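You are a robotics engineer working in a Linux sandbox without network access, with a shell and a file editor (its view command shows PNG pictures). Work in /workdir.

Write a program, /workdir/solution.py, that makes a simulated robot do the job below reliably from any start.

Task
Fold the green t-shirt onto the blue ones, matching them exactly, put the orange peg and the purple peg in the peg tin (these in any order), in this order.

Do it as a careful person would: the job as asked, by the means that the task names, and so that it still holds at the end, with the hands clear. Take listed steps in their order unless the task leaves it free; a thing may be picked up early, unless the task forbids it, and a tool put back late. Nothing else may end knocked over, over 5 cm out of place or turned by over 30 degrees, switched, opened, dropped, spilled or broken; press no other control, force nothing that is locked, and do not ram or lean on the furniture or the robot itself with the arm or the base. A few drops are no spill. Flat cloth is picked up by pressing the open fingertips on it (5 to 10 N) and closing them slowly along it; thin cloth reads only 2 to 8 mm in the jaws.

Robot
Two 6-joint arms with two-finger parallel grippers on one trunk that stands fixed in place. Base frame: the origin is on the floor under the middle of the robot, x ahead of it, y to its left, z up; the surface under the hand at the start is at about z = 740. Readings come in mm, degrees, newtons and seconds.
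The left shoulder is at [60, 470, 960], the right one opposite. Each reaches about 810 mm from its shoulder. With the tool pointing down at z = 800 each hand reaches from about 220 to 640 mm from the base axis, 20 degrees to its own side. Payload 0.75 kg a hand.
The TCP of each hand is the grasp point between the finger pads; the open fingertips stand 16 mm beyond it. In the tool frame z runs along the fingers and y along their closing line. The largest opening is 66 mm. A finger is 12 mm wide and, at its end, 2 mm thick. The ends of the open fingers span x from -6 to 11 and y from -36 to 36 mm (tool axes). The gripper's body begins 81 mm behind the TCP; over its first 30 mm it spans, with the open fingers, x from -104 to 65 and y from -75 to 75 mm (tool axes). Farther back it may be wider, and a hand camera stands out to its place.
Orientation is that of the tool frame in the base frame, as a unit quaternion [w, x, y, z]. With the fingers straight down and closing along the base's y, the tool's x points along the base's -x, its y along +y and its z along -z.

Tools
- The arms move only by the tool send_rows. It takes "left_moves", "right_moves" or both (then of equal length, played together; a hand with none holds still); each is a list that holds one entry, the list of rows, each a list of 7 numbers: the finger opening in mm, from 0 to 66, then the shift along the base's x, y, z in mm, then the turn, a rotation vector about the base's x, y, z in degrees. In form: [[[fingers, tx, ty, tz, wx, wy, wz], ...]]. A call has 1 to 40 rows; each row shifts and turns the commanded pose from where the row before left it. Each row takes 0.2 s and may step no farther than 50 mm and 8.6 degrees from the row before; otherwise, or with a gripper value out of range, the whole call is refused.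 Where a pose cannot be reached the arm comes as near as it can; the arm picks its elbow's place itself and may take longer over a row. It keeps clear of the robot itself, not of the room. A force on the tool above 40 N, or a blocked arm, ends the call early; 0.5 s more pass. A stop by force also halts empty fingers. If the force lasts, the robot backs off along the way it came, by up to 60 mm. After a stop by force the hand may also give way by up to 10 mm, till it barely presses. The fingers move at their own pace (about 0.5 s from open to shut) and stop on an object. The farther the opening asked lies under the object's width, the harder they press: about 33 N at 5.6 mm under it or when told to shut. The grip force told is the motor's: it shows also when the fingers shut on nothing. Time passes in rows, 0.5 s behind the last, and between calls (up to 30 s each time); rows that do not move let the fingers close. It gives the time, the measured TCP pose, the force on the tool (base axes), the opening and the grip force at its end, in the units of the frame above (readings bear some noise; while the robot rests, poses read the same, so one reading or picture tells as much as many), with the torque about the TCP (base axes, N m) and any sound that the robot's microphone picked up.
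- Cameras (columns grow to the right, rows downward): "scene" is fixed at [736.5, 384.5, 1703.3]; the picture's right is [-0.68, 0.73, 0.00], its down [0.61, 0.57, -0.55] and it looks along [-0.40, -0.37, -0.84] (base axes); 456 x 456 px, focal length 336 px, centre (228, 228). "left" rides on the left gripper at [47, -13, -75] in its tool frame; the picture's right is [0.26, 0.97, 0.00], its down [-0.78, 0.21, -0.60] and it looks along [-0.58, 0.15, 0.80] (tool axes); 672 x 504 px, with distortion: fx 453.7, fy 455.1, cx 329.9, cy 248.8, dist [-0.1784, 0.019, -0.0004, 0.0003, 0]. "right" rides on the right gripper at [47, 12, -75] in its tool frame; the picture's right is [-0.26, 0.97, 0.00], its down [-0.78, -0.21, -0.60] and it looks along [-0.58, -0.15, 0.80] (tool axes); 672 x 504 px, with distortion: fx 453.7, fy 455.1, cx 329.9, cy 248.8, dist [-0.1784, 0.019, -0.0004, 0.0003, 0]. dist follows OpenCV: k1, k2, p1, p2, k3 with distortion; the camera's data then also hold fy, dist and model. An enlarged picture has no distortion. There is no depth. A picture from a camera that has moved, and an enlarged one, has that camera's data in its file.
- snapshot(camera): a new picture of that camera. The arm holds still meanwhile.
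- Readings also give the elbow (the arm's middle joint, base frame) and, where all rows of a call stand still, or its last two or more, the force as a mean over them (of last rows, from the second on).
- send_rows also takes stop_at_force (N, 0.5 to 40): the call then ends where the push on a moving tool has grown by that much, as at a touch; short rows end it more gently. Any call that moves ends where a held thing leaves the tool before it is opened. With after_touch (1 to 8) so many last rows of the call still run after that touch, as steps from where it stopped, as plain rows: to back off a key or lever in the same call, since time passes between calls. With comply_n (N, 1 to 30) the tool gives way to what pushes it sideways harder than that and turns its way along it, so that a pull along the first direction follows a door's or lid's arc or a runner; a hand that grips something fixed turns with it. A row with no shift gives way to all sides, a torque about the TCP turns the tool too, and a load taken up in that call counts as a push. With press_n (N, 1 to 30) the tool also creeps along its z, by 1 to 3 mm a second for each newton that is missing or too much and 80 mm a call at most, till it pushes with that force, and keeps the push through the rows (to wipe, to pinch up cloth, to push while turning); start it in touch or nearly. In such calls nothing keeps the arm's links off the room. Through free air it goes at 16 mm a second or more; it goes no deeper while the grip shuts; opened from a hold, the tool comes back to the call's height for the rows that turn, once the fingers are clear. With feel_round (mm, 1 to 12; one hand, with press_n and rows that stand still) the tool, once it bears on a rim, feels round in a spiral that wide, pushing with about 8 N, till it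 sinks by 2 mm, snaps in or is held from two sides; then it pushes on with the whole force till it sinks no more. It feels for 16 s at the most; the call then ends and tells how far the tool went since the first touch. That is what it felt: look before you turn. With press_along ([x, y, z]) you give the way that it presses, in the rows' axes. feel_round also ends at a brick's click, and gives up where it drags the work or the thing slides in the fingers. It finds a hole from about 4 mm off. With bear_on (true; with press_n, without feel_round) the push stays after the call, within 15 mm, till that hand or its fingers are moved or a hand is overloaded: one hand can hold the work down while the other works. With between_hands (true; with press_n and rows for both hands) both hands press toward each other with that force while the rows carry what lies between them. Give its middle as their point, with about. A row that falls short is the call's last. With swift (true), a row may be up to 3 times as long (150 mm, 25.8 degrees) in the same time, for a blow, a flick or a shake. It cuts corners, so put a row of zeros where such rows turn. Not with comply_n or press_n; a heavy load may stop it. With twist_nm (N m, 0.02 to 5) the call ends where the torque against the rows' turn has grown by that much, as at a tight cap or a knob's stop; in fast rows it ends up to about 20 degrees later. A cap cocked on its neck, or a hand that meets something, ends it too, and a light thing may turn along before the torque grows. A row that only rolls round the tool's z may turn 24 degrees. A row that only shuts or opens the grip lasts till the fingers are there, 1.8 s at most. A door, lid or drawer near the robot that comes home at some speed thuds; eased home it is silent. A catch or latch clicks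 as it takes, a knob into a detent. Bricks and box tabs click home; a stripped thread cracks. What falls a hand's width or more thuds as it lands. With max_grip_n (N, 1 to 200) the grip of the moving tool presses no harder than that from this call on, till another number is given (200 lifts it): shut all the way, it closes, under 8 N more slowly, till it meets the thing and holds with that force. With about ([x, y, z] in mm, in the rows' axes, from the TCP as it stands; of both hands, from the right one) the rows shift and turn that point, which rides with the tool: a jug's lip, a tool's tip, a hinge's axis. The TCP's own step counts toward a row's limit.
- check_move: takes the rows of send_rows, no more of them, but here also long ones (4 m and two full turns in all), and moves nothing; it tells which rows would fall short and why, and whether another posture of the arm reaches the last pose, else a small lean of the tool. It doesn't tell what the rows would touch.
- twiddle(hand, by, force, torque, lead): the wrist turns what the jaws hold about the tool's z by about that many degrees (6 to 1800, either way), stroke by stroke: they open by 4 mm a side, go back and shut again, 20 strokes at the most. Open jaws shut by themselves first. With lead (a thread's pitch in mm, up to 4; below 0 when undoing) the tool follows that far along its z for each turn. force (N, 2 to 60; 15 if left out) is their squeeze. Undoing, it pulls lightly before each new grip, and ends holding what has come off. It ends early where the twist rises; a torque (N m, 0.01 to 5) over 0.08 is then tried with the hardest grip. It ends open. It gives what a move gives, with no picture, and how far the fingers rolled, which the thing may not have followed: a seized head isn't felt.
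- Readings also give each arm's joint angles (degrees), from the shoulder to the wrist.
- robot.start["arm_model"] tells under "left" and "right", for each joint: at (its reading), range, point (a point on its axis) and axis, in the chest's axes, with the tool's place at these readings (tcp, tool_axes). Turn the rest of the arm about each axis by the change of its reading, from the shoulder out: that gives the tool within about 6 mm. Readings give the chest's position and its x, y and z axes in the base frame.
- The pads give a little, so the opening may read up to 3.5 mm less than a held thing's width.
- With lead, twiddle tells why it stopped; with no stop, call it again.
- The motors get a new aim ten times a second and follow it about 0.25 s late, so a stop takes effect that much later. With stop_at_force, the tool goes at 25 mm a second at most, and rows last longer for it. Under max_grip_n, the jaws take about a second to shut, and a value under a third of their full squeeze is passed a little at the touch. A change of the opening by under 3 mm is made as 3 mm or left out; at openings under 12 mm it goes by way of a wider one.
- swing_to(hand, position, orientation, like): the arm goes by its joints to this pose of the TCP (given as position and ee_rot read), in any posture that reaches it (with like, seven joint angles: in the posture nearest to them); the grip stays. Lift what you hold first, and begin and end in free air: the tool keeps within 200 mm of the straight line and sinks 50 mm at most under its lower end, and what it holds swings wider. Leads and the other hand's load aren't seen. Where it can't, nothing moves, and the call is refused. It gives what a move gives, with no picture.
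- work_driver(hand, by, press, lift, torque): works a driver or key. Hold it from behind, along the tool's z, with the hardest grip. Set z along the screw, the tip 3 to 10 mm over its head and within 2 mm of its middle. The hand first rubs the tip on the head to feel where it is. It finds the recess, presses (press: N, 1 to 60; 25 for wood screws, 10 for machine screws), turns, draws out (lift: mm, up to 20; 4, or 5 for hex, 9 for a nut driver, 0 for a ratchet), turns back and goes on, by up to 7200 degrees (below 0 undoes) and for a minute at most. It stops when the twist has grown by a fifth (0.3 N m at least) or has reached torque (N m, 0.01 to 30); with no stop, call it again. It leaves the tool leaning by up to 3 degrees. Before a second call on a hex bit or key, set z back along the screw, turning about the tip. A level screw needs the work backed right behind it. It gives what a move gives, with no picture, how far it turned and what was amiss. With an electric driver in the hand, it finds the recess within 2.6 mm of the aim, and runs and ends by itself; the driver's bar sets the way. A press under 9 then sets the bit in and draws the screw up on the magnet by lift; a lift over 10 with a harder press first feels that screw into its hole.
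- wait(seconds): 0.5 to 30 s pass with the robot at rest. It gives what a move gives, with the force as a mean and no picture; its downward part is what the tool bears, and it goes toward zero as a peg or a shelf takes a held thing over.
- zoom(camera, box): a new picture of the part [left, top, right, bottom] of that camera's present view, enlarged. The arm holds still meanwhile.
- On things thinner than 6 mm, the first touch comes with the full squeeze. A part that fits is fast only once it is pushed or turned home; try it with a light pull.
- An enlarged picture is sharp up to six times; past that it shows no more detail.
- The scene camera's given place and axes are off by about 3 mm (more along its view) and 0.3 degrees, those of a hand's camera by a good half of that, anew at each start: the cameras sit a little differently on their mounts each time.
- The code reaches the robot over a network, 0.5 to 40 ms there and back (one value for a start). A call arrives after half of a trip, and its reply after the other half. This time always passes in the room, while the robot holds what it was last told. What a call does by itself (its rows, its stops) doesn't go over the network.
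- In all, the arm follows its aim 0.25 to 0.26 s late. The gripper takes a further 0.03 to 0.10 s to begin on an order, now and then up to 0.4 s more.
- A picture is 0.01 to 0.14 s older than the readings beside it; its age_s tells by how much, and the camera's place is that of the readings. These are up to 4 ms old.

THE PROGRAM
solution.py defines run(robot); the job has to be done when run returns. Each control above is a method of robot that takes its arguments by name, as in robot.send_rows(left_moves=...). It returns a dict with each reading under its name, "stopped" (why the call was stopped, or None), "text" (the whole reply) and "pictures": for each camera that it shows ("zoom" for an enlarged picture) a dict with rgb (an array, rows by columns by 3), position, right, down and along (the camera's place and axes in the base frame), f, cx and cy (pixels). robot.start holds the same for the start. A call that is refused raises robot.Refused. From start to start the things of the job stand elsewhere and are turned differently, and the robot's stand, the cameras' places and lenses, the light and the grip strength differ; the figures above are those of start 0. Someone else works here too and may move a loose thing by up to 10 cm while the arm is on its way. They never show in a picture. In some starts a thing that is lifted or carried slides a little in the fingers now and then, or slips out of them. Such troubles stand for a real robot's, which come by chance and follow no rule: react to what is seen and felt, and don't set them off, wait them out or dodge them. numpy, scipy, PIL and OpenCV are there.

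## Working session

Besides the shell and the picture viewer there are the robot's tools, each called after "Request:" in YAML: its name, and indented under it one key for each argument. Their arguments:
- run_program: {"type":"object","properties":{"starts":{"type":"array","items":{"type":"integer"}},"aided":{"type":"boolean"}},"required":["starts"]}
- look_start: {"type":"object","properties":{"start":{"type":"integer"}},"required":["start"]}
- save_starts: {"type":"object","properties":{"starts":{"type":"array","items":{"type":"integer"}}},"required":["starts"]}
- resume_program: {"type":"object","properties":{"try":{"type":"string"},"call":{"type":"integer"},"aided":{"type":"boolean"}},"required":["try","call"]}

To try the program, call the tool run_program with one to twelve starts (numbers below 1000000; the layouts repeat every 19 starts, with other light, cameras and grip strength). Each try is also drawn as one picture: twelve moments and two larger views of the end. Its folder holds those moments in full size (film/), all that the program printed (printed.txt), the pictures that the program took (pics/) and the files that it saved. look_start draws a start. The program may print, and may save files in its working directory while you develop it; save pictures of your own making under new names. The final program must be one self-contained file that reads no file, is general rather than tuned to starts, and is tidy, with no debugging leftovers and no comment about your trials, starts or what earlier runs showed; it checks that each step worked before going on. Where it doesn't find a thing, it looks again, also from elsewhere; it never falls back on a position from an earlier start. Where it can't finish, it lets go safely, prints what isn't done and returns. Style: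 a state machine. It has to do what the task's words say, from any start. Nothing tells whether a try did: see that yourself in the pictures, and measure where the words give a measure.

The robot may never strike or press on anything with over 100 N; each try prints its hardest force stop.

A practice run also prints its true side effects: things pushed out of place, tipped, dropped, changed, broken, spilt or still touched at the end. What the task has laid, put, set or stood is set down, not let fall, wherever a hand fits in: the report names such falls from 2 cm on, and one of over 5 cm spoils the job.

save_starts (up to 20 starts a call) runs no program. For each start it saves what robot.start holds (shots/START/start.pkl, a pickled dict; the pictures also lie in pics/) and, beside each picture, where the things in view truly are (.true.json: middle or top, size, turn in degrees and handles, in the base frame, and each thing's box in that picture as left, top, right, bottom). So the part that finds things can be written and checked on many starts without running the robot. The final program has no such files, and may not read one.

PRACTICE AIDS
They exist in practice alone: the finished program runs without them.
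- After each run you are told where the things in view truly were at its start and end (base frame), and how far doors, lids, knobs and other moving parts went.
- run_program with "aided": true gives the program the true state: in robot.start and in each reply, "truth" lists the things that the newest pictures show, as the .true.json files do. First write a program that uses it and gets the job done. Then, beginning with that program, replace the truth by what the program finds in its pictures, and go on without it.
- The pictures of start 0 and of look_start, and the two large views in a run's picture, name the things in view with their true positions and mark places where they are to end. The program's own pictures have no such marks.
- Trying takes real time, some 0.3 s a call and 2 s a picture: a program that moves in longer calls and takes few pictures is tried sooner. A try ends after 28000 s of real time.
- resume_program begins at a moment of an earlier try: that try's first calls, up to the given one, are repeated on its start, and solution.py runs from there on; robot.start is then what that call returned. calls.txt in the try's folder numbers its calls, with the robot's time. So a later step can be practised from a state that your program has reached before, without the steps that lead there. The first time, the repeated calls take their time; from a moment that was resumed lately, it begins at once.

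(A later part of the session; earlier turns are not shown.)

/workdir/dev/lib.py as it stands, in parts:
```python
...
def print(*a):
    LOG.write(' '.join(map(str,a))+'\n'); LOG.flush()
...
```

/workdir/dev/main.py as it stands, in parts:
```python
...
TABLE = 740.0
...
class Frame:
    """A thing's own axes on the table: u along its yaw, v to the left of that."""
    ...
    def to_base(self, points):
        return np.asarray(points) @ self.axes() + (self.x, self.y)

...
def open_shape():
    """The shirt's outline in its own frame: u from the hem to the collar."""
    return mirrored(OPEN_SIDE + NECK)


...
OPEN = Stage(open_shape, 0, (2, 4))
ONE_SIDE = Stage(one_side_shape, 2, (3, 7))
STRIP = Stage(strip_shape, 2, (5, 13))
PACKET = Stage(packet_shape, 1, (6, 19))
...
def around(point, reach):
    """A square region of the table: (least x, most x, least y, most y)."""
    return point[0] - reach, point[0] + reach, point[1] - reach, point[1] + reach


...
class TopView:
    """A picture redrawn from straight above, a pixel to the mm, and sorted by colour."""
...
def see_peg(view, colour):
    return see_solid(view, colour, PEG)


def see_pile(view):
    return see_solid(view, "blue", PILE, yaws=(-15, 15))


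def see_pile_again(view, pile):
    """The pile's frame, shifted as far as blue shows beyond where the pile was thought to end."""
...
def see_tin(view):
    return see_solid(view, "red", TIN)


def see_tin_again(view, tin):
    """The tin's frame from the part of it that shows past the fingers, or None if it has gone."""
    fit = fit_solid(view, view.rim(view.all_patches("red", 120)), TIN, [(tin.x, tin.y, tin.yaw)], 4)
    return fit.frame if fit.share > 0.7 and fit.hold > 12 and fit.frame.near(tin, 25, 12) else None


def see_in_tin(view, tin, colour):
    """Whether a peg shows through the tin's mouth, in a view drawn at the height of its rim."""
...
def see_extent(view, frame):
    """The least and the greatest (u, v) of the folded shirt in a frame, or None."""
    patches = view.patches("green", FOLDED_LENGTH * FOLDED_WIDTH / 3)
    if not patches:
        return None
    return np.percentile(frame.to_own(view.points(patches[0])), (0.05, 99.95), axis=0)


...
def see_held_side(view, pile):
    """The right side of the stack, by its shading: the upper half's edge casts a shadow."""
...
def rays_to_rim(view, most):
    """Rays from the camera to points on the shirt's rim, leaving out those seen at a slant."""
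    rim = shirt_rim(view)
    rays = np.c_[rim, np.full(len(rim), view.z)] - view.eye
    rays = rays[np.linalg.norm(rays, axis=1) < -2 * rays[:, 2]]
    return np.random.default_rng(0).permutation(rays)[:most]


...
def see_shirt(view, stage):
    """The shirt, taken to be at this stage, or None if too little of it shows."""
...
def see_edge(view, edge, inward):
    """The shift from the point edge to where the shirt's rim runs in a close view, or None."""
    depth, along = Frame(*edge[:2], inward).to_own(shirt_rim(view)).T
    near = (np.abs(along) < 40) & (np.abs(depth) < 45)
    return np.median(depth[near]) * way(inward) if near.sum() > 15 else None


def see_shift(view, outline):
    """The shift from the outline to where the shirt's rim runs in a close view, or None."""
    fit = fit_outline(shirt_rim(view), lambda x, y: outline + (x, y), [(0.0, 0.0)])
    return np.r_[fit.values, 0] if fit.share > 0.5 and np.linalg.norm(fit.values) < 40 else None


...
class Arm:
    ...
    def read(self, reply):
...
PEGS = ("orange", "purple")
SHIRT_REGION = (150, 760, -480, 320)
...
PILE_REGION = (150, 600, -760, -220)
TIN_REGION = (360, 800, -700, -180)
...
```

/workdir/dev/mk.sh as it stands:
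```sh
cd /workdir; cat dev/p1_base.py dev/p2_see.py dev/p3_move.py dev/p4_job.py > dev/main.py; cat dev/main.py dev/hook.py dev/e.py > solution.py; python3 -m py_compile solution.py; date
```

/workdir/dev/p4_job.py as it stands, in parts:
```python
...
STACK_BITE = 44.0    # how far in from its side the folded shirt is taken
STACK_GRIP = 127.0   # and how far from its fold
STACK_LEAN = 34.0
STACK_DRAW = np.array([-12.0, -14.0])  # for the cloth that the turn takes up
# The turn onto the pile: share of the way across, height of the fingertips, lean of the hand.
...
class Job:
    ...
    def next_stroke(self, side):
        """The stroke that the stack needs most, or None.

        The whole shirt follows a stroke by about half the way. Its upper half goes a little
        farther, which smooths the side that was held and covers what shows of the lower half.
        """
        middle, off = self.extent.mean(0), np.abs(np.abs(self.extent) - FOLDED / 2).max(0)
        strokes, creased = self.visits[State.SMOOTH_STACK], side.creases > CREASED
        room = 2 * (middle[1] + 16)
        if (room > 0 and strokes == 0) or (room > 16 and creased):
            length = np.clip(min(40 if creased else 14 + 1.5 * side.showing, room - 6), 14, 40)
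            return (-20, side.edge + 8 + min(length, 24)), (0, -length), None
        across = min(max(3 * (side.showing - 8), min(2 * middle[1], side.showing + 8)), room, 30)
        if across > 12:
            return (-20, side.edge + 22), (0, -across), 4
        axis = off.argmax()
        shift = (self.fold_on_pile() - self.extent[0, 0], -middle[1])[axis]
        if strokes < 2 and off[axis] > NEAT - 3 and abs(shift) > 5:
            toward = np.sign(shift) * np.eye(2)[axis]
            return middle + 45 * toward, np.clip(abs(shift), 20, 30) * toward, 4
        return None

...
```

```bash
cd /workdir; cat > dev/fuzz.py <<'E'
import sys,glob,json,random,traceback,warnings,time; from collections import Counter as C
exec(open('/workdir/dev/main.py').read())
from PIL import Image
warnings.simplefilter('error')
def load(f):
    d=json.load(open(f)); p={k:(np.array(v) if isinstance(v,list) else v) for k,v in d.items()}; p['rgb']=np.array(Image.open(f[:-4]+'png').convert('RGB')); return p
random.seed(int(sys.argv[1])); F=[f for r in ('051','053','019','017') for f in glob.glob(f'/workdir/runs/{r}_*/pics/*.json') if 'true' not in f]; bad=C(); t0=time.time(); n=0
while time.time()-t0<150:
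    f=random.choice(F); p=load(f); n+=1
    if random.random()<.08: p['rgb']=p['rgb']*0
    t=(TABLE-p['position'][2])/min(p['along'][2],-.2); c=p['position']+t*p['along']+np.r_[np.random.uniform(-120,120,2),0]
    reg=random.choice([SHIRT_REGION,PILE_REGION,TIN_REGION,around(c,190),around(c,190),around(c,65),around(c,130)]); fr=Frame(c[0],c[1],random.uniform(-30,30))
    try: v=TopView(p,reg,random.choice([3,20,55]))
    except Exception: bad['view '+traceback.format_exc()[-200:]]+=1; continue
    for name,g in dict(peg=lambda:see_peg(v,random.choice(PEGS)),pile=lambda:see_pile(v),again=lambda:see_pile_again(v,fr),tin=lambda:see_tin(v),tin2=lambda:see_tin_again(v,fr),intin=lambda:see_in_tin(v,fr,'orange'),ext=lambda:see_extent(v,fr),held=lambda:see_held_side(v,fr),rays=lambda:rays_to_rim(v,60),shirt=lambda:see_shirt(v,random.choice([OPEN,ONE_SIDE,STRIP,PACKET])),edge=lambda:see_edge(v,c,90),shift=lambda:see_shift(v,fr.to_base(open_shape()))).items():
        try: g()
        except Exception: bad[name+' '+traceback.format_exc()[-260:]]+=1
print(n,*[f'{c} {k}' for k,c in bad.items()],sep='\n')
E
nproc; for s in 1 2 3; do OMP_NUM_THREADS=1 python3 dev/fuzz.py $s & done; wait
```

```text
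2
307
323
325Exception ignored in: <_io.FileIO name='/workdir/runs/053_start639/pics/151_right.json' mode='rb' closefd=True>
Traceback (most recent call last):
  File "/workdir/dev/fuzz.py", line 6, in load
Exception ignored in: <_io.FileIO name='/workdir/runs/051_start629/pics/045_zoom.json' mode='rb' closefd=True>
Traceback (most recent call last):
  File "/workdir/dev/fuzz.py", line 6, in load
    d=json.load(open(f)); p={k:(np.array(v) if isinstance(v,list) else v) for k,v in d.items()}; p['rgb']=np.array(Image.open(f[:-4]+'png').convert('RGB')); return p
ResourceWarning: unclosed file <_io.TextIOWrapper name='/workdir/runs/051_start629/pics/045_zoom.json' mode='r' encoding='UTF-8'>
    d=json.load(open(f)); p={k:(np.array(v) if isinstance(v,list) else v) for k,v in d.items()}; p['rgb']=np.array(Image.open(f[:-4]+'png').convert('RGB')); return p
ResourceWarning: unclosed file <_io.TextIOWrapper name='/workdir/runs/053_start639/pics/151_right.json' mode='r' encoding='UTF-8'>
Exception ignored in: <_io.FileIO name='/workdir/runs/051_start628/pics/112_right.json' mode='rb' closefd=True>
Traceback (most recent call last):
  File "/workdir/dev/fuzz.py", line 6, in load
    d=json.load(open(f)); p={k:(np.array(v) if isinstance(v,list) else v) for k,v in d.items()}; p['rgb']=np.array(Image.open(f[:-4]+'png').convert('RGB')); return p
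ResourceWarning: unclosed file <_io.TextIOWrapper name='/workdir/runs/051_start628/pics/112_right.json' mode='r' encoding='UTF-8'>
Exception ignored in: <_io.FileIO name='/workdir/runs/019_start10/pics/106_zoom.json' mode='rb' closefd=True>
Traceback (most recent call last):
  File "/workdir/dev/fuzz.py", line 6, in load
    d=json.load(open(f)); p={k:(np.array(v) if isinstance(v,list) else v) for k,v in d.items()}; p['rgb']=np.array(Image.open(f[:-4]+'png').convert('RGB')); return p
ResourceWarning: unclosed file <_io.TextIOWrapper name='/workdir/runs/019_start10/pics/106_zoom.json' mode='r' encoding='UTF-8'>
Exception ignored in: <_io.FileIO name='/workdir/runs/051_start627/pics/212_right.json' mode='rb' closefd=True>
Traceback (most recent call last):
  File "/workdir/dev/fuzz.py", line 6, in load
    d=json.load(open(f)); p={k:(np.array(v) if isinstance(v,list) else v) for k,v in d.items()}; p['rgb']=np.array(Image.open(f[:-4]+'png').convert('RGB')); return p
ResourceWarning: unclosed file <_io.TextIOWrapper name='/workdir/runs/051_start627/pics/212_right.json' mode='r' encoding='UTF-8'>
Exception ignored in: <_io.FileIO name='/workdir/runs/019_start5/pics/221_zoom.json' mode='rb' closefd=True>
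Traceback (most recent call last):
  File "/workdir/dev/fuzz.py", line 6, in load
    d=json.load(open(f)); p={k:(np.array(v) if isinstance(v,list) else v) for k,v in d.items()}; p['rgb']=np.array(Image.open(f[:-4]+'png').convert('RGB')); return p
ResourceWarning: unclosed file <_io.TextIOWrapper name='/workdir/runs/019_start5/pics/221_zoom.json' mode='r' encoding='UTF-8'>
Exception ignored in: <_io.FileIO name='/workdir/runs/053_start644/pics/020_left.json' mode='rb' closefd=True>
Traceback (most recent call last):
  File "/workdir/dev/fuzz.py", line 6, in load
    d=json.load(open(f)); p={k:(np.array(v) if isinstance(v,list) else v) for k,v in d.items()}; p['rgb']=np.array(Image.open(f[:-4]+'png').convert('RGB')); return p
ResourceWarning: unclosed file <_io.TextIOWrapper name='/workdir/runs/053_start644/pics/020_left.json' mode='r' encoding='UTF-8'>
Exception ignored in: <_io.FileIO name='/workdir/runs/017_start0/pics/081_zoom.json' mode='rb' closefd=True>
Traceback (most recent call last):
  File "/workdir/dev/fuzz.py", line 6, in load
    d=json.load(open(f)); p={k:(np.array(v) if isinstance(v,list) else v) for k,v in d.items()}; p['rgb']=np.array(Image.open(f[:-4]+'png').convert('RGB')); return p
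ResourceWarning: unclosed file <_io.TextIOWrapper name='/workdir/runs/017_start0/pics/081_zoom.json' mode='r' encoding='UTF-8'>
Exception ignored in: <_io.FileIO name='/workdir/runs/019_start4/pics/212_right.json' mode='rb' closefd=True>
Traceback (most recent call last):
  File "/workdir/dev/fuzz.py", line 6, in load
    d=json.load(open(f)); p={k:(np.array(v) if isinstance(v,list) else v) for k,v in d.items()}; p['rgb']=np.array(Image.open(f[:-4]+'png').convert('RGB')); return p
ResourceWarning: unclosed file <_io.TextIOWrapper name='/workdir/runs/019_start4/pics/212_right.json' mode='r' encoding='UTF-8'>
Exception ignored in: <_io.FileIO name='/workdir/runs/053_start648/pics/131_right.json' mode='rb' closefd=True>
Traceback (most recent call last):
  File "/workdir/dev/fuzz.py", line 6, in load
    d=json.load(open(f)); p={k:(np.array(v) if isinstance(v,list) else v) for k,v in d.items()}; p['rgb']=np.array(Image.open(f[:-4]+'png').convert('RGB')); return p
ResourceWarning: unclosed file <_io.TextIOWrapper name='/workdir/runs/053_start648/pics/131_right.json' mode='r' encoding='UTF-8'>
Exception ignored in: <_io.FileIO name='/workdir/runs/017_start0/pics/061_right.json' mode='rb' closefd=True>
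Traceback (most recent call last):
  File "/workdir/dev/fuzz.py", line 6, in load
    d=json.load(open(f)); p={k:(np.array(v) if isinstance(v,list) else v) for k,v in d.items()}; p['rgb']=np.array(Image.open(f[:-4]+'png').convert('RGB')); return p
ResourceWarning: unclosed file <_io.TextIOWrapper name='/workdir/runs/017_start0/pics/061_right.json' mode='r' encoding='UTF-8'>
Exception ignored in: <_io.FileIO name='/workdir/runs/019_start22/pics/000_left.json' mode='rb' closefd=True>
Traceback (most recent call last):
  File "/workdir/dev/fuzz.py", line 6, in load
    d=json.load(open(f)); p={k:(np.array(v) if isinstance(v,list) else v) for k,v in d.items()}; p['rgb']=np.array(Image.open(f[:-4]+'png').convert('RGB')); return p
ResourceWarning: unclosed file <_io.TextIOWrapper name='/workdir/runs/019_start22/pics/000_left.json' mode='r' encoding='UTF-8'>
Exception ignored in: <_io.FileIO name='/workdir/runs/017_start0/pics/065_right.json' mode='rb' closefd=True>
Traceback (most recent call last):
  File "/workdir/dev/fuzz.py", line 6, in load
    d=json.load(open(f)); p={k:(np.array(v) if isinstance(v,list) else v) for k,v in d.items()}; p['rgb']=np.array(Image.open(f[:-4]+'png').convert('RGB')); return p
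ResourceWarning: unclosed file <_io.TextIOWrapper name='/workdir/runs/017_start0/pics/065_right.json' mode='r' encoding='UTF-8'>
Exception ignored in: <_io.FileIO name='/workdir/runs/053_start645/pics/085_zoom.json' mode='rb' closefd=True>
Traceback (most recent call last):
  File "/workdir/dev/fuzz.py", line 6, in load
    d=json.load(open(f)); p={k:(np.array(v) if isinstance(v,list) else v) for k,v in d.items()}; p['rgb']=np.array(Image.open(f[:-4]+'png').convert('RGB')); return p
ResourceWarning: unclosed file <_io.TextIOWrapper name='/workdir/runs/053_start645/pics/085_zoom.json' mode='r' encoding='UTF-8'>
Exception ignored in: <_io.FileIO name='/workdir/runs/019_start5/pics/133_left.json' mode='rb' closefd=True>
Traceback (most recent call last):
  File "/workdir/dev/fuzz.py", line 6, in load
    d=json.load(open(f)); p={k:(np.array(v) if isinstance(v,list) else v) for k,v in d.items()}; p['rgb']=np.array(Image.open(f[:-4]+'png').convert('RGB')); return p
ResourceWarning: unclosed file <_io.TextIOWrapper name='/workdir/runs/019_start5/pics/133_left.json' mode='r' encoding='UTF-8'>
Exception ignored in: <_io.FileIO name='/workdir/runs/051_start632/pics/191_right.json' mode='rb' closefd=True>
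Traceback (most recent call last):
  File "/workdir/dev/fuzz.py", line 6, in load
    d=json.load(open(f)); p={k:(np.array(v) if isinstance(v,list) else v) for k,v in d.items()}; p['rgb']=np.array(Image.open(f[:-4]+'png').convert('RGB')); return p
ResourceWarning: unclosed file <_io.TextIOWrapper name='/workdir/runs/051_start632/pics/191_right.json' mode='r' encoding='UTF-8'>
Exception ignored in: <_io.FileIO name='/workdir/runs/053_start649/pics/182_zoom.json' mode='rb' closefd=True>
Traceback (most recent call last):
  File "/workdir/dev/fuzz.py", line 6, in load
    d=json.load(open(f)); p={k:(np.array(v) if isinstance(v,list) else v) for k,v in d.items()}; p['rgb']=np.array(Image.open(f[:-4]+'png').convert('RGB')); return p
ResourceWarning: unclosed file <_io.TextIOWrapper name='/workdir/runs/053_start649/pics/182_zoom.json' mode='r' encoding='UTF-8'>
Exception ignored in: <_io.FileIO name='/workdir/runs/019_start13/pics/259_zoom.json' mode='rb' closefd=True>
Traceback (most recent call last):
  File "/workdir/dev/fuzz.py", line 6, in load
    d=json.load(open(f)); p={k:(np.array(v) if isinstance(v,list) else v) for k,v in d.items()}; p['rgb']=np.array(Image.open(f[:-4]+'png').convert('RGB')); return p
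ResourceWarning: unclosed file <_io.TextIOWrapper name='/workdir/runs/019_start13/pics/259_zoom.json' mode='r' encoding='UTF-8'>
Exception ignored in: <_io.FileIO name='/workdir/runs/053_start645/pics/127_left.json' mode='rb' closefd=True>
Traceback (most recent call last):
  File "/workdir/dev/fuzz.py", line 6, in load
    d=json.load(open(f)); p={k:(np.array(v) if isinstance(v,list) else v) for k,v in d.items()}; p['rgb']=np.array(Image.open(f[:-4]+'png').convert('RGB')); return p
ResourceWarning: unclosed file <_io.TextIOWrapper name='/workdir/runs/053_start645/pics/127_left.json' mode='r' encoding='UTF-8'>
Exception ignored in: <_io.FileIO name='/workdir/runs/053_start645/pics/013_left.json' mode='rb' closefd=True>
Traceback (most recent call last):
  File "/workdir/dev/fuzz.py", line 6, in load
    d=json.load(open(f)); p={k:(np.array(v) if isinstance(v,list) else v) for k,v in d.items()}; p['rgb']=np.array(Image.open(f[:-4]+'png').convert('RGB')); return p
ResourceWarning: unclosed file <_io.TextIOWrapper name='/workdir/runs/053_start645/pics/013_left.json' mode='r' encoding='UTF-8'>
Exception ignored in: <_io.FileIO name='/workdir/runs/053_start639/pics/007_right.json' mode='rb' closefd=True>
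Traceback (most recent call last):
  File "/workdir/dev/fuzz.py", line 6, in load
    d=json.load(open(f)); p={k:(np.array(v) if isinstance(v,list) else v) for k,v in d.items()}; p['rgb']=np.array(Image.open(f[:-4]+'png').convert('RGB')); return p
ResourceWarning: unclosed file <_io.TextIOWrapper name='/workdir/runs/053_start639/pics/007_right.json' mode='r' encoding='UTF-8'>
Exception ignored in: <_io.FileIO name='/workdir/runs/019_start22/pics/023_zoom.json' mode='rb' closefd=True>
Traceback (most recent call last):
  File "/workdir/dev/fuzz.py", line 6, in load
    d=json.load(open(f)); p={k:(np.array(v) if isinstance(v,list) else v) for k,v in d.items()}; p['rgb']=np.array(Image.open(f[:-4]+'png').convert('RGB')); return p
ResourceWarning: unclosed file <_io.TextIOWrapper name='/workdir/runs/019_start22/pics/023_zoom.json' mode='r' encoding='UTF-8'>
Exception ignored in: <_io.FileIO name='/workdir/runs/019_start22/pics/023_zoom.json' mode='rb' closefd=True>
Traceback (most recent call last):
  File "/workdir/dev/fuzz.py", line 6, in load
    d=json.load(open(f)); p={k:(np.array(v) if isinstance(v,list) else v) for k,v in d.items()}; p['rgb']=np.array(Image.open(f[:-4]+'png').convert('RGB')); return p
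ResourceWarning: unclosed file <_io.TextIOWrapper name='/workdir/runs/019_start22/pics/023_zoom.json' mode='r' encoding='UTF-8'>
Exception ignored in: <_io.FileIO name='/workdir/runs/019_start16/pics/147_right.json' mode='rb' closefd=True>
Traceback (most recent call last):
  File "/workdir/dev/fuzz.py", line 6, in load
    d=json.load(open(f)); p={k:(np.array(v) if isinstance(v,list) else v) for k,v in d.items()}; p['rgb']=np.array(Image.open(f[:-4]+'png').convert('RGB')); return p
ResourceWarning: unclosed file <_io.TextIOWrapper name='/workdir/runs/019_start16/pics/147_right.json' mode='r' encoding='UTF-8'>
Exception ignored in: <_io.FileIO name='/workdir/runs/019_start14/pics/064_zoom.json' mode='rb' closefd=True>
Traceback (most recent call last):
  File "/workdir/dev/fuzz.py", line 6, in load
    d=json.load(open(f)); p={k:(np.array(v) if isinstance(v,list) else v) for k,v in d.items()}; p['rgb']=np.array(Image.open(f[:-4]+'png').convert('RGB')); return p
ResourceWarning: unclosed file <_io.TextIOWrapper name='/workdir/runs/019_start14/pics/064_zoom.json' mode='r' encoding='UTF-8'>
Exception ignored in: <_io.FileIO name='/workdir/runs/019_start16/pics/232_right.json' mode='rb' closefd=True>
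Traceback (most recent call last):
  File "/workdir/dev/fuzz.py", line 6, in load
    d=json.load(open(f)); p={k:(np.array(v) if isinstance(v,list) else v) for k,v in d.items()}; p['rgb']=np.array(Image.open(f[:-4]+'png').convert('RGB')); return p
ResourceWarning: unclosed file <_io.TextIOWrapper name='/workdir/runs/019_start16/pics/232_right.json' mode='r' encoding='UTF-8'>
Exception ignored in: <_io.FileIO name='/workdir/runs/017_start50/pics/127_zoom.json' mode='rb' closefd=True>
Traceback (most recent call last):
  File "/workdir/dev/fuzz.py", line 6, in load
    d=json.load(open(f)); p={k:(np.array(v) if isinstance(v,list) else v) for k,v in d.items()}; p['rgb']=np.array(Image.open(f[:-4]+'png').convert('RGB')); return p
ResourceWarning: unclosed file <_io.TextIOWrapper name='/workdir/runs/017_start50/pics/127_zoom.json' mode='r' encoding='UTF-8'>
Exception ignored in: <_io.FileIO name='/workdir/runs/019_start15/pics/178_right.json' mode='rb' closefd=True>
Traceback (most recent call last):
  File "/workdir/dev/fuzz.py", line 6, in load
    d=json.load(open(f)); p={k:(np.array(v) if isinstance(v,list) else v) for k,v in d.items()}; p['rgb']=np.array(Image.open(f[:-4]+'png').convert('RGB')); return p
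ResourceWarning: unclosed file <_io.TextIOWrapper name='/workdir/runs/019_start15/pics/178_right.json' mode='r' encoding='UTF-8'>
Exception ignored in: <_io.FileIO name='/workdir/runs/053_start642/pics/062_zoom.json' mode='rb' closefd=True>
Traceback (most recent call last):
  File "/workdir/dev/fuzz.py", line 6, in load
    d=json.load(open(f)); p={k:(np.array(v) if isinstance(v,list) else v) for k,v in d.items()}; p['rgb']=np.array(Image.open(f[:-4]+'png').convert('RGB')); return p
ResourceWarning: unclosed file <_io.TextIOWrapper name='/workdir/runs/053_start642/pics/062_zoom.json' mode='r' encoding='UTF-8'>
Exception ignored in: <_io.FileIO name='/workdir/runs/053_start640/pics/150_zoom.json' mode='rb' closefd=True>
Traceback (most recent call last):
  File "/workdir/dev/fuzz.py", line 6, in load
    d=json.load(open(f)); p={k:(np.array(v) if isinstance(v,list) else v) for k,v in d.items()}; p['rgb']=np.array(Image.open(f[:-4]+'png').convert('RGB')); return p
ResourceWarning: unclosed file <_io.TextIOWrapper name='/workdir/runs/053_start640/pics/150_zoom.json' mode='r' encoding='UTF-8'>
Exception ignored in: <_io.FileIO name='/workdir/runs/051_start632/pics/021_right.json' mode='rb' closefd=True>
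Traceback (most recent call last):
  File "/workdir/dev/fuzz.py", line 6, in load
    d=json.load(open(f)); p={k:(np.array(v) if isinstance(v,list) else v) for k,v in d.items()}; p['rgb']=np.array(Image.open(f[:-4]+'png').convert('RGB')); return p
< truncated lines 155-4623 >
...ne 6, in load
    d=json.load(open(f)); p={k:(np.array(v) if isinstance(v,list) else v) for k,v in d.items()}; p['rgb']=np.array(Image.open(f[:-4]+'png').convert('RGB')); return p
ResourceWarning: unclosed file <_io.TextIOWrapper name='/workdir/runs/017_start1/pics/044_left.json' mode='r' encoding='UTF-8'>
Exception ignored in: <_io.FileIO name='/workdir/runs/053_start649/pics/097_right.json' mode='rb' closefd=True>
Traceback (most recent call last):
  File "/workdir/dev/fuzz.py", line 6, in load
    d=json.load(open(f)); p={k:(np.array(v) if isinstance(v,list) else v) for k,v in d.items()}; p['rgb']=np.array(Image.open(f[:-4]+'png').convert('RGB')); return p
ResourceWarning: unclosed file <_io.TextIOWrapper name='/workdir/runs/053_start649/pics/097_right.json' mode='r' encoding='UTF-8'>
Exception ignored in: <_io.FileIO name='/workdir/runs/053_start646/pics/002_zoom.json' mode='rb' closefd=True>
Traceback (most recent call last):
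  File "/workdir/dev/fuzz.py", line 6, in load
    d=json.load(open(f)); p={k:(np.array(v) if isinstance(v,list) else v) for k,v in d.items()}; p['rgb']=np.array(Image.open(f[:-4]+'png').convert('RGB')); return p
ResourceWarning: unclosed file <_io.TextIOWrapper name='/workdir/runs/053_start646/pics/002_zoom.json' mode='r' encoding='UTF-8'>
Exception ignored in: <_io.FileIO name='/workdir/runs/017_start0/pics/000_right.json' mode='rb' closefd=True>
Traceback (most recent call last):
  File "/workdir/dev/fuzz.py", line 6, in load
    d=json.load(open(f)); p={k:(np.array(v) if isinstance(v,list) else v) for k,v in d.items()}; p['rgb']=np.array(Image.open(f[:-4]+'png').convert('RGB')); return p
ResourceWarning: unclosed file <_io.TextIOWrapper name='/workdir/runs/017_start0/pics/000_right.json' mode='r' encoding='UTF-8'>
Exception ignored in: <_io.FileIO name='/workdir/runs/019_start10/pics/147_right.json' mode='rb' closefd=True>
Traceback (most recent call last):
  File "/workdir/dev/fuzz.py", line 6, in load
    d=json.load(open(f)); p={k:(np.array(v) if isinstance(v,list) else v) for k,v in d.items()}; p['rgb']=np.array(Image.open(f[:-4]+'png').convert('RGB')); return p
ResourceWarning: unclosed file <_io.TextIOWrapper name='/workdir/runs/019_start10/pics/147_right.json' mode='r' encoding='UTF-8'>
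Exception ignored in: <_io.FileIO name='/workdir/runs/019_start5/pics/228_right.json' mode='rb' closefd=True>
Traceback (most recent call last):
  File "/workdir/dev/fuzz.py", line 6, in load
    d=json.load(open(f)); p={k:(np.array(v) if isinstance(v,list) else v) for k,v in d.items()}; p['rgb']=np.array(Image.open(f[:-4]+'png').convert('RGB')); return p
ResourceWarning: unclosed file <_io.TextIOWrapper name='/workdir/runs/019_start5/pics/228_right.json' mode='r' encoding='UTF-8'>
Exception ignored in: <_io.FileIO name='/workdir/runs/053_start647/pics/239_right.json' mode='rb' closefd=True>
Traceback (most recent call last):
  File "/workdir/dev/fuzz.py", line 6, in load
    d=json.load(open(f)); p={k:(np.array(v) if isinstance(v,list) else v) for k,v in d.items()}; p['rgb']=np.array(Image.open(f[:-4]+'png').convert('RGB')); return p
ResourceWarning: unclosed file <_io.TextIOWrapper name='/workdir/runs/053_start647/pics/239_right.json' mode='r' encoding='UTF-8'>
Exception ignored in: <_io.FileIO name='/workdir/runs/051_start637/pics/000_scene.json' mode='rb' closefd=True>
Traceback (most recent call last):
  File "/workdir/dev/fuzz.py", line 6, in load
    d=json.load(open(f)); p={k:(np.array(v) if isinstance(v,list) else v) for k,v in d.items()}; p['rgb']=np.array(Image.open(f[:-4]+'png').convert('RGB')); return p
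ResourceWarning: unclosed file <_io.TextIOWrapper name='/workdir/runs/051_start637/pics/000_scene.json' mode='r' encoding='UTF-8'>
Exception ignored in: <_io.FileIO name='/workdir/runs/053_start642/pics/000_scene.json' mode='rb' closefd=True>
Traceback (most recent call last):
  File "/workdir/dev/fuzz.py", line 6, in load
    d=json.load(open(f)); p={k:(np.array(v) if isinstance(v,list) else v) for k,v in d.items()}; p['rgb']=np.array(Image.open(f[:-4]+'png').convert('RGB')); return p
ResourceWarning: unclosed file <_io.TextIOWrapper name='/workdir/runs/053_start642/pics/000_scene.json' mode='r' encoding='UTF-8'>
Exception ignored in: <_io.FileIO name='/workdir/runs/053_start649/pics/217_left.json' mode='rb' closefd=True>
Traceback (most recent call last):
  File "/workdir/dev/fuzz.py", line 6, in load
    d=json.load(open(f)); p={k:(np.array(v) if isinstance(v,list) else v) for k,v in d.items()}; p['rgb']=np.array(Image.open(f[:-4]+'png').convert('RGB')); return p
ResourceWarning: unclosed file <_io.TextIOWrapper name='/workdir/runs/053_start649/pics/217_left.json' mode='r' encoding='UTF-8'>
Exception ignored in: <_io.FileIO name='/workdir/runs/053_start643/pics/051_zoom.json' mode='rb' closefd=True>
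Traceback (most recent call last):
  File "/workdir/dev/fuzz.py", line 6, in load
    d=json.load(open(f)); p={k:(np.array(v) if isinstance(v,list) else v) for k,v in d.items()}; p['rgb']=np.array(Image.open(f[:-4]+'png').convert('RGB')); return p
ResourceWarning: unclosed file <_io.TextIOWrapper name='/workdir/runs/053_start643/pics/051_zoom.json' mode='r' encoding='UTF-8'>
Exception ignored in: <_io.FileIO name='/workdir/runs/019_start13/pics/024_zoom.json' mode='rb' closefd=True>
Traceback (most recent call last):
  File "/workdir/dev/fuzz.py", line 6, in load
    d=json.load(open(f)); p={k:(np.array(v) if isinstance(v,list) else v) for k,v in d.items()}; p['rgb']=np.array(Image.open(f[:-4]+'png').convert('RGB')); return p
ResourceWarning: unclosed file <_io.TextIOWrapper name='/workdir/runs/019_start13/pics/024_zoom.json' mode='r' encoding='UTF-8'>
Exception ignored in: <_io.FileIO name='/workdir/runs/019_start6/pics/005_zoom.json' mode='rb' closefd=True>
Traceback (most recent call last):
  File "/workdir/dev/fuzz.py", line 6, in load
    d=json.load(open(f)); p={k:(np.array(v) if isinstance(v,list) else v) for k,v in d.items()}; p['rgb']=np.array(Image.open(f[:-4]+'png').convert('RGB')); return p
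ResourceWarning: unclosed file <_io.TextIOWrapper name='/workdir/runs/019_start6/pics/005_zoom.json' mode='r' encoding='UTF-8'>
Exception ignored in: <_io.FileIO name='/workdir/runs/019_start4/pics/018_zoom.json' mode='rb' closefd=True>
Traceback (most recent call last):
  File "/workdir/dev/fuzz.py", line 6, in load
    d=json.load(open(f)); p={k:(np.array(v) if isinstance(v,list) else v) for k,v in d.items()}; p['rgb']=np.array(Image.open(f[:-4]+'png').convert('RGB')); return p
ResourceWarning: unclosed file <_io.TextIOWrapper name='/workdir/runs/019_start4/pics/018_zoom.json' mode='r' encoding='UTF-8'>
Exception ignored in: <_io.FileIO name='/workdir/runs/051_start630/pics/265_right.json' mode='rb' closefd=True>
Traceback (most recent call last):
  File "/workdir/dev/fuzz.py", line 6, in load
    d=json.load(open(f)); p={k:(np.array(v) if isinstance(v,list) else v) for k,v in d.items()}; p['rgb']=np.array(Image.open(f[:-4]+'png').convert('RGB')); return p
ResourceWarning: unclosed file <_io.TextIOWrapper name='/workdir/runs/051_start630/pics/265_right.json' mode='r' encoding='UTF-8'>
Exception ignored in: <_io.FileIO name='/workdir/runs/051_start636/pics/165_right.json' mode='rb' closefd=True>
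Traceback (most recent call last):
  File "/workdir/dev/fuzz.py", line 6, in load
    d=json.load(open(f)); p={k:(np.array(v) if isinstance(v,list) else v) for k,v in d.items()}; p['rgb']=np.array(Image.open(f[:-4]+'png').convert('RGB')); return p
ResourceWarning: unclosed file <_io.TextIOWrapper name='/workdir/runs/051_start636/pics/165_right.json' mode='r' encoding='UTF-8'>
Exception ignored in: <_io.FileIO name='/workdir/runs/053_start645/pics/226_zoom.json' mode='rb' closefd=True>
Traceback (most recent call last):
  File "/workdir/dev/fuzz.py", line 6, in load
    d=json.load(open(f)); p={k:(np.array(v) if isinstance(v,list) else v) for k,v in d.items()}; p['rgb']=np.array(Image.open(f[:-4]+'png').convert('RGB')); return p
ResourceWarning: unclosed file <_io.TextIOWrapper name='/workdir/runs/053_start645/pics/226_zoom.json' mode='r' encoding='UTF-8'>
Exception ignored in: <_io.FileIO name='/workdir/runs/053_start649/pics/196_right.json' mode='rb' closefd=True>
Traceback (most recent call last):
  File "/workdir/dev/fuzz.py", line 6, in load
    d=json.load(open(f)); p={k:(np.array(v) if isinstance(v,list) else v) for k,v in d.items()}; p['rgb']=np.array(Image.open(f[:-4]+'png').convert('RGB')); return p
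ResourceWarning: unclosed file <_io.TextIOWrapper name='/workdir/runs/053_start649/pics/196_right.json' mode='r' encoding='UTF-8'>
Exception ignored in: <_io.FileIO name='/workdir/runs/019_start5/pics/230_zoom.json' mode='rb' closefd=True>
Traceback (most recent call last):
  File "/workdir/dev/fuzz.py", line 6, in load
    d=json.load(open(f)); p={k:(np.array(v) if isinstance(v,list) else v) for k,v in d.items()}; p['rgb']=np.array(Image.open(f[:-4]+'png').convert('RGB')); return p
ResourceWarning: unclosed file <_io.TextIOWrapper name='/workdir/runs/019_start5/pics/230_zoom.json' mode='r' encoding='UTF-8'>
Exception ignored in: <_io.FileIO name='/workdir/runs/053_start639/pics/212_right.json' mode='rb' closefd=True>
Traceback (most recent call last):
  File "/workdir/dev/fuzz.py", line 6, in load
    d=json.load(open(f)); p={k:(np.array(v) if isinstance(v,list) else v) for k,v in d.items()}; p['rgb']=np.array(Image.open(f[:-4]+'png').convert('RGB')); return p
ResourceWarning: unclosed file <_io.TextIOWrapper name='/workdir/runs/053_start639/pics/212_right.json' mode='r' encoding='UTF-8'>
Exception ignored in: <_io.FileIO name='/workdir/runs/017_start50/pics/005_zoom.json' mode='rb' closefd=True>
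Traceback (most recent call last):
  File "/workdir/dev/fuzz.py", line 6, in load
    d=json.load(open(f)); p={k:(np.array(v) if isinstance(v,list) else v) for k,v in d.items()}; p['rgb']=np.array(Image.open(f[:-4]+'png').convert('RGB')); return p
ResourceWarning: unclosed file <_io.TextIOWrapper name='/workdir/runs/017_start50/pics/005_zoom.json' mode='r' encoding='UTF-8'>
Exception ignored in: <_io.FileIO name='/workdir/runs/051_start632/pics/225_right.json' mode='rb' closefd=True>
Traceback (most recent call last):
  File "/workdir/dev/fuzz.py", line 6, in load
    d=json.load(open(f)); p={k:(np.array(v) if isinstance(v,list) else v) for k,v in d.items()}; p['rgb']=np.array(Image.open(f[:-4]+'png').convert('RGB')); return p
ResourceWarning: unclosed file <_io.TextIOWrapper name='/workdir/runs/051_start632/pics/225_right.json' mode='r' encoding='UTF-8'>
Exception ignored in: <_io.FileIO name='/workdir/runs/019_start18/pics/025_zoom.json' mode='rb' closefd=True>
Traceback (most recent call last):
  File "/workdir/dev/fuzz.py", line 6, in load
    d=json.load(open(f)); p={k:(np.array(v) if isinstance(v,list) else v) for k,v in d.items()}; p['rgb']=np.array(Image.open(f[:-4]+'png').convert('RGB')); return p
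ResourceWarning: unclosed file <_io.TextIOWrapper name='/workdir/runs/019_start18/pics/025_zoom.json' mode='r' encoding='UTF-8'>
Exception ignored in: <_io.FileIO name='/workdir/runs/051_start630/pics/151_right.json' mode='rb' closefd=True>
Traceback (most recent call last):
  File "/workdir/dev/fuzz.py", line 6, in load
    d=json.load(open(f)); p={k:(np.array(v) if isinstance(v,list) else v) for k,v in d.items()}; p['rgb']=np.array(Image.open(f[:-4]+'png').convert('RGB')); return p
ResourceWarning: unclosed file <_io.TextIOWrapper name='/workdir/runs/051_start630/pics/151_right.json' mode='r' encoding='UTF-8'>
Exception ignored in: <_io.FileIO name='/workdir/runs/019_start27/pics/139_right.json' mode='rb' closefd=True>
Traceback (most recent call last):
  File "/workdir/dev/fuzz.py", line 6, in load
    d=json.load(open(f)); p={k:(np.array(v) if isinstance(v,list) else v) for k,v in d.items()}; p['rgb']=np.array(Image.open(f[:-4]+'png').convert('RGB')); return p
ResourceWarning: unclosed file <_io.TextIOWrapper name='/workdir/runs/019_start27/pics/139_right.json' mode='r' encoding='UTF-8'>
Exception ignored in: <_io.FileIO name='/workdir/runs/053_start644/pics/221_zoom.json' mode='rb' closefd=True>
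Traceback (most recent call last):
  File "/workdir/dev/fuzz.py", line 6, in load
    d=json.load(open(f)); p={k:(np.array(v) if isinstance(v,list) else v) for k,v in d.items()}; p['rgb']=np.array(Image.open(f[:-4]+'png').convert('RGB')); return p
ResourceWarning: unclosed file <_io.TextIOWrapper name='/workdir/runs/053_start644/pics/221_zoom.json' mode='r' encoding='UTF-8'>
Exception ignored in: <_io.FileIO name='/workdir/runs/019_start27/pics/155_zoom.json' mode='rb' closefd=True>
Traceback (most recent call last):
  File "/workdir/dev/fuzz.py", line 6, in load
    d=json.load(open(f)); p={k:(np.array(v) if isinstance(v,list) else v) for k,v in d.items()}; p['rgb']=np.array(Image.open(f[:-4]+'png').convert('RGB')); return p
ResourceWarning: unclosed file <_io.TextIOWrapper name='/workdir/runs/019_start27/pics/155_zoom.json' mode='r' encoding='UTF-8'>
Exception ignored in: <_io.FileIO name='/workdir/runs/019_start22/pics/225_zoom.json' mode='rb' closefd=True>
Traceback (most recent call last):
  File "/workdir/dev/fuzz.py", line 6, in load
    d=json.load(open(f)); p={k:(np.array(v) if isinstance(v,list) else v) for k,v in d.items()}; p['rgb']=np.array(Image.open(f[:-4]+'png').convert('RGB')); return p
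ResourceWarning: unclosed file <_io.TextIOWrapper name='/workdir/runs/019_start22/pics/225_zoom.json' mode='r' encoding='UTF-8'>
Exception ignored in: <_io.FileIO name='/workdir/runs/053_start639/pics/250_right.json' mode='rb' closefd=True>
Traceback (most recent call last):
  File "/workdir/dev/fuzz.py", line 6, in load
    d=json.load(open(f)); p={k:(np.array(v) if isinstance(v,list) else v) for k,v in d.items()}; p['rgb']=np.array(Image.open(f[:-4]+'png').convert('RGB')); return p
ResourceWarning: unclosed file <_io.TextIOWrapper name='/workdir/runs/053_start639/pics/250_right.json' mode='r' encoding='UTF-8'>
Exception ignored in: <_io.FileIO name='/workdir/runs/051_start638/pics/002_zoom.json' mode='rb' closefd=True>
Traceback (most recent call last):
  File "/workdir/dev/fuzz.py", line 6, in load
    d=json.load(open(f)); p={k:(np.array(v) if isinstance(v,list) else v) for k,v in d.items()}; p['rgb']=np.array(Image.open(f[:-4]+'png').convert('RGB')); return p
ResourceWarning: unclosed file <_io.TextIOWrapper name='/workdir/runs/051_start638/pics/002_zoom.json' mode='r' encoding='UTF-8'>
Exception ignored in: <_io.FileIO name='/workdir/runs/051_start636/pics/021_right.json' mode='rb' closefd=True>
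Traceback (most recent call last):
  File "/workdir/dev/fuzz.py", line 6, in load
    d=json.load(open(f)); p={k:(np.array(v) if isinstance(v,list) else v) for k,v in d.items()}; p['rgb']=np.array(Image.open(f[:-4]+'png').convert('RGB')); return p
ResourceWarning: unclosed file <_io.TextIOWrapper name='/workdir/runs/051_start636/pics/021_right.json' mode='r' encoding='UTF-8'>
```

```bash
cd /workdir; mkdir -p dev/old53; cp dev/p?_*.py dev/old53/; python3 - <<'E'
p='/workdir/dev/p4_job.py'; s=open(p).read()
s=s.replace("np.array([-12.0, -14.0])","np.array([-12.0, -11.0])").replace("STACK_GRIP = 127.0","STACK_GRIP = 122.0")
old='''        across = min(max(3 * (side.showing - 8), min(2 * middle[1], side.showing + 8)), room, 30)
'''
new='''        across = min(max(2 * side.showing - 12, min(2 * middle[1], side.showing + 8)), room, 30)
'''
assert old in s; s=s.replace(old,new); open(p,'w').write(s)
E
sh dev/mk.sh; cp dev/main.py solution.py; cp dev/main.py dev/final_d.py; awk 'length>100' solution.py; diff dev/final_c.py dev/final_d.py
```

```text
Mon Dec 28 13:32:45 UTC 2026
828c828
< STACK_GRIP = 127.0   # and how far from its fold
---
> STACK_GRIP = 122.0   # and how far from its fold
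830c830
< STACK_DRAW = np.array([-12.0, -14.0])  # for the cloth that the turn takes up
---
> STACK_DRAW = np.array([-12.0, -11.0])  # for the cloth that the turn takes up
1274c1274
<         across = min(max(3 * (side.showing - 8), min(2 * middle[1], side.showing + 8)), room, 30)
---
>         across = min(max(2 * side.showing - 12, min(2 * middle[1], side.showing + 8)), room, 30)
```

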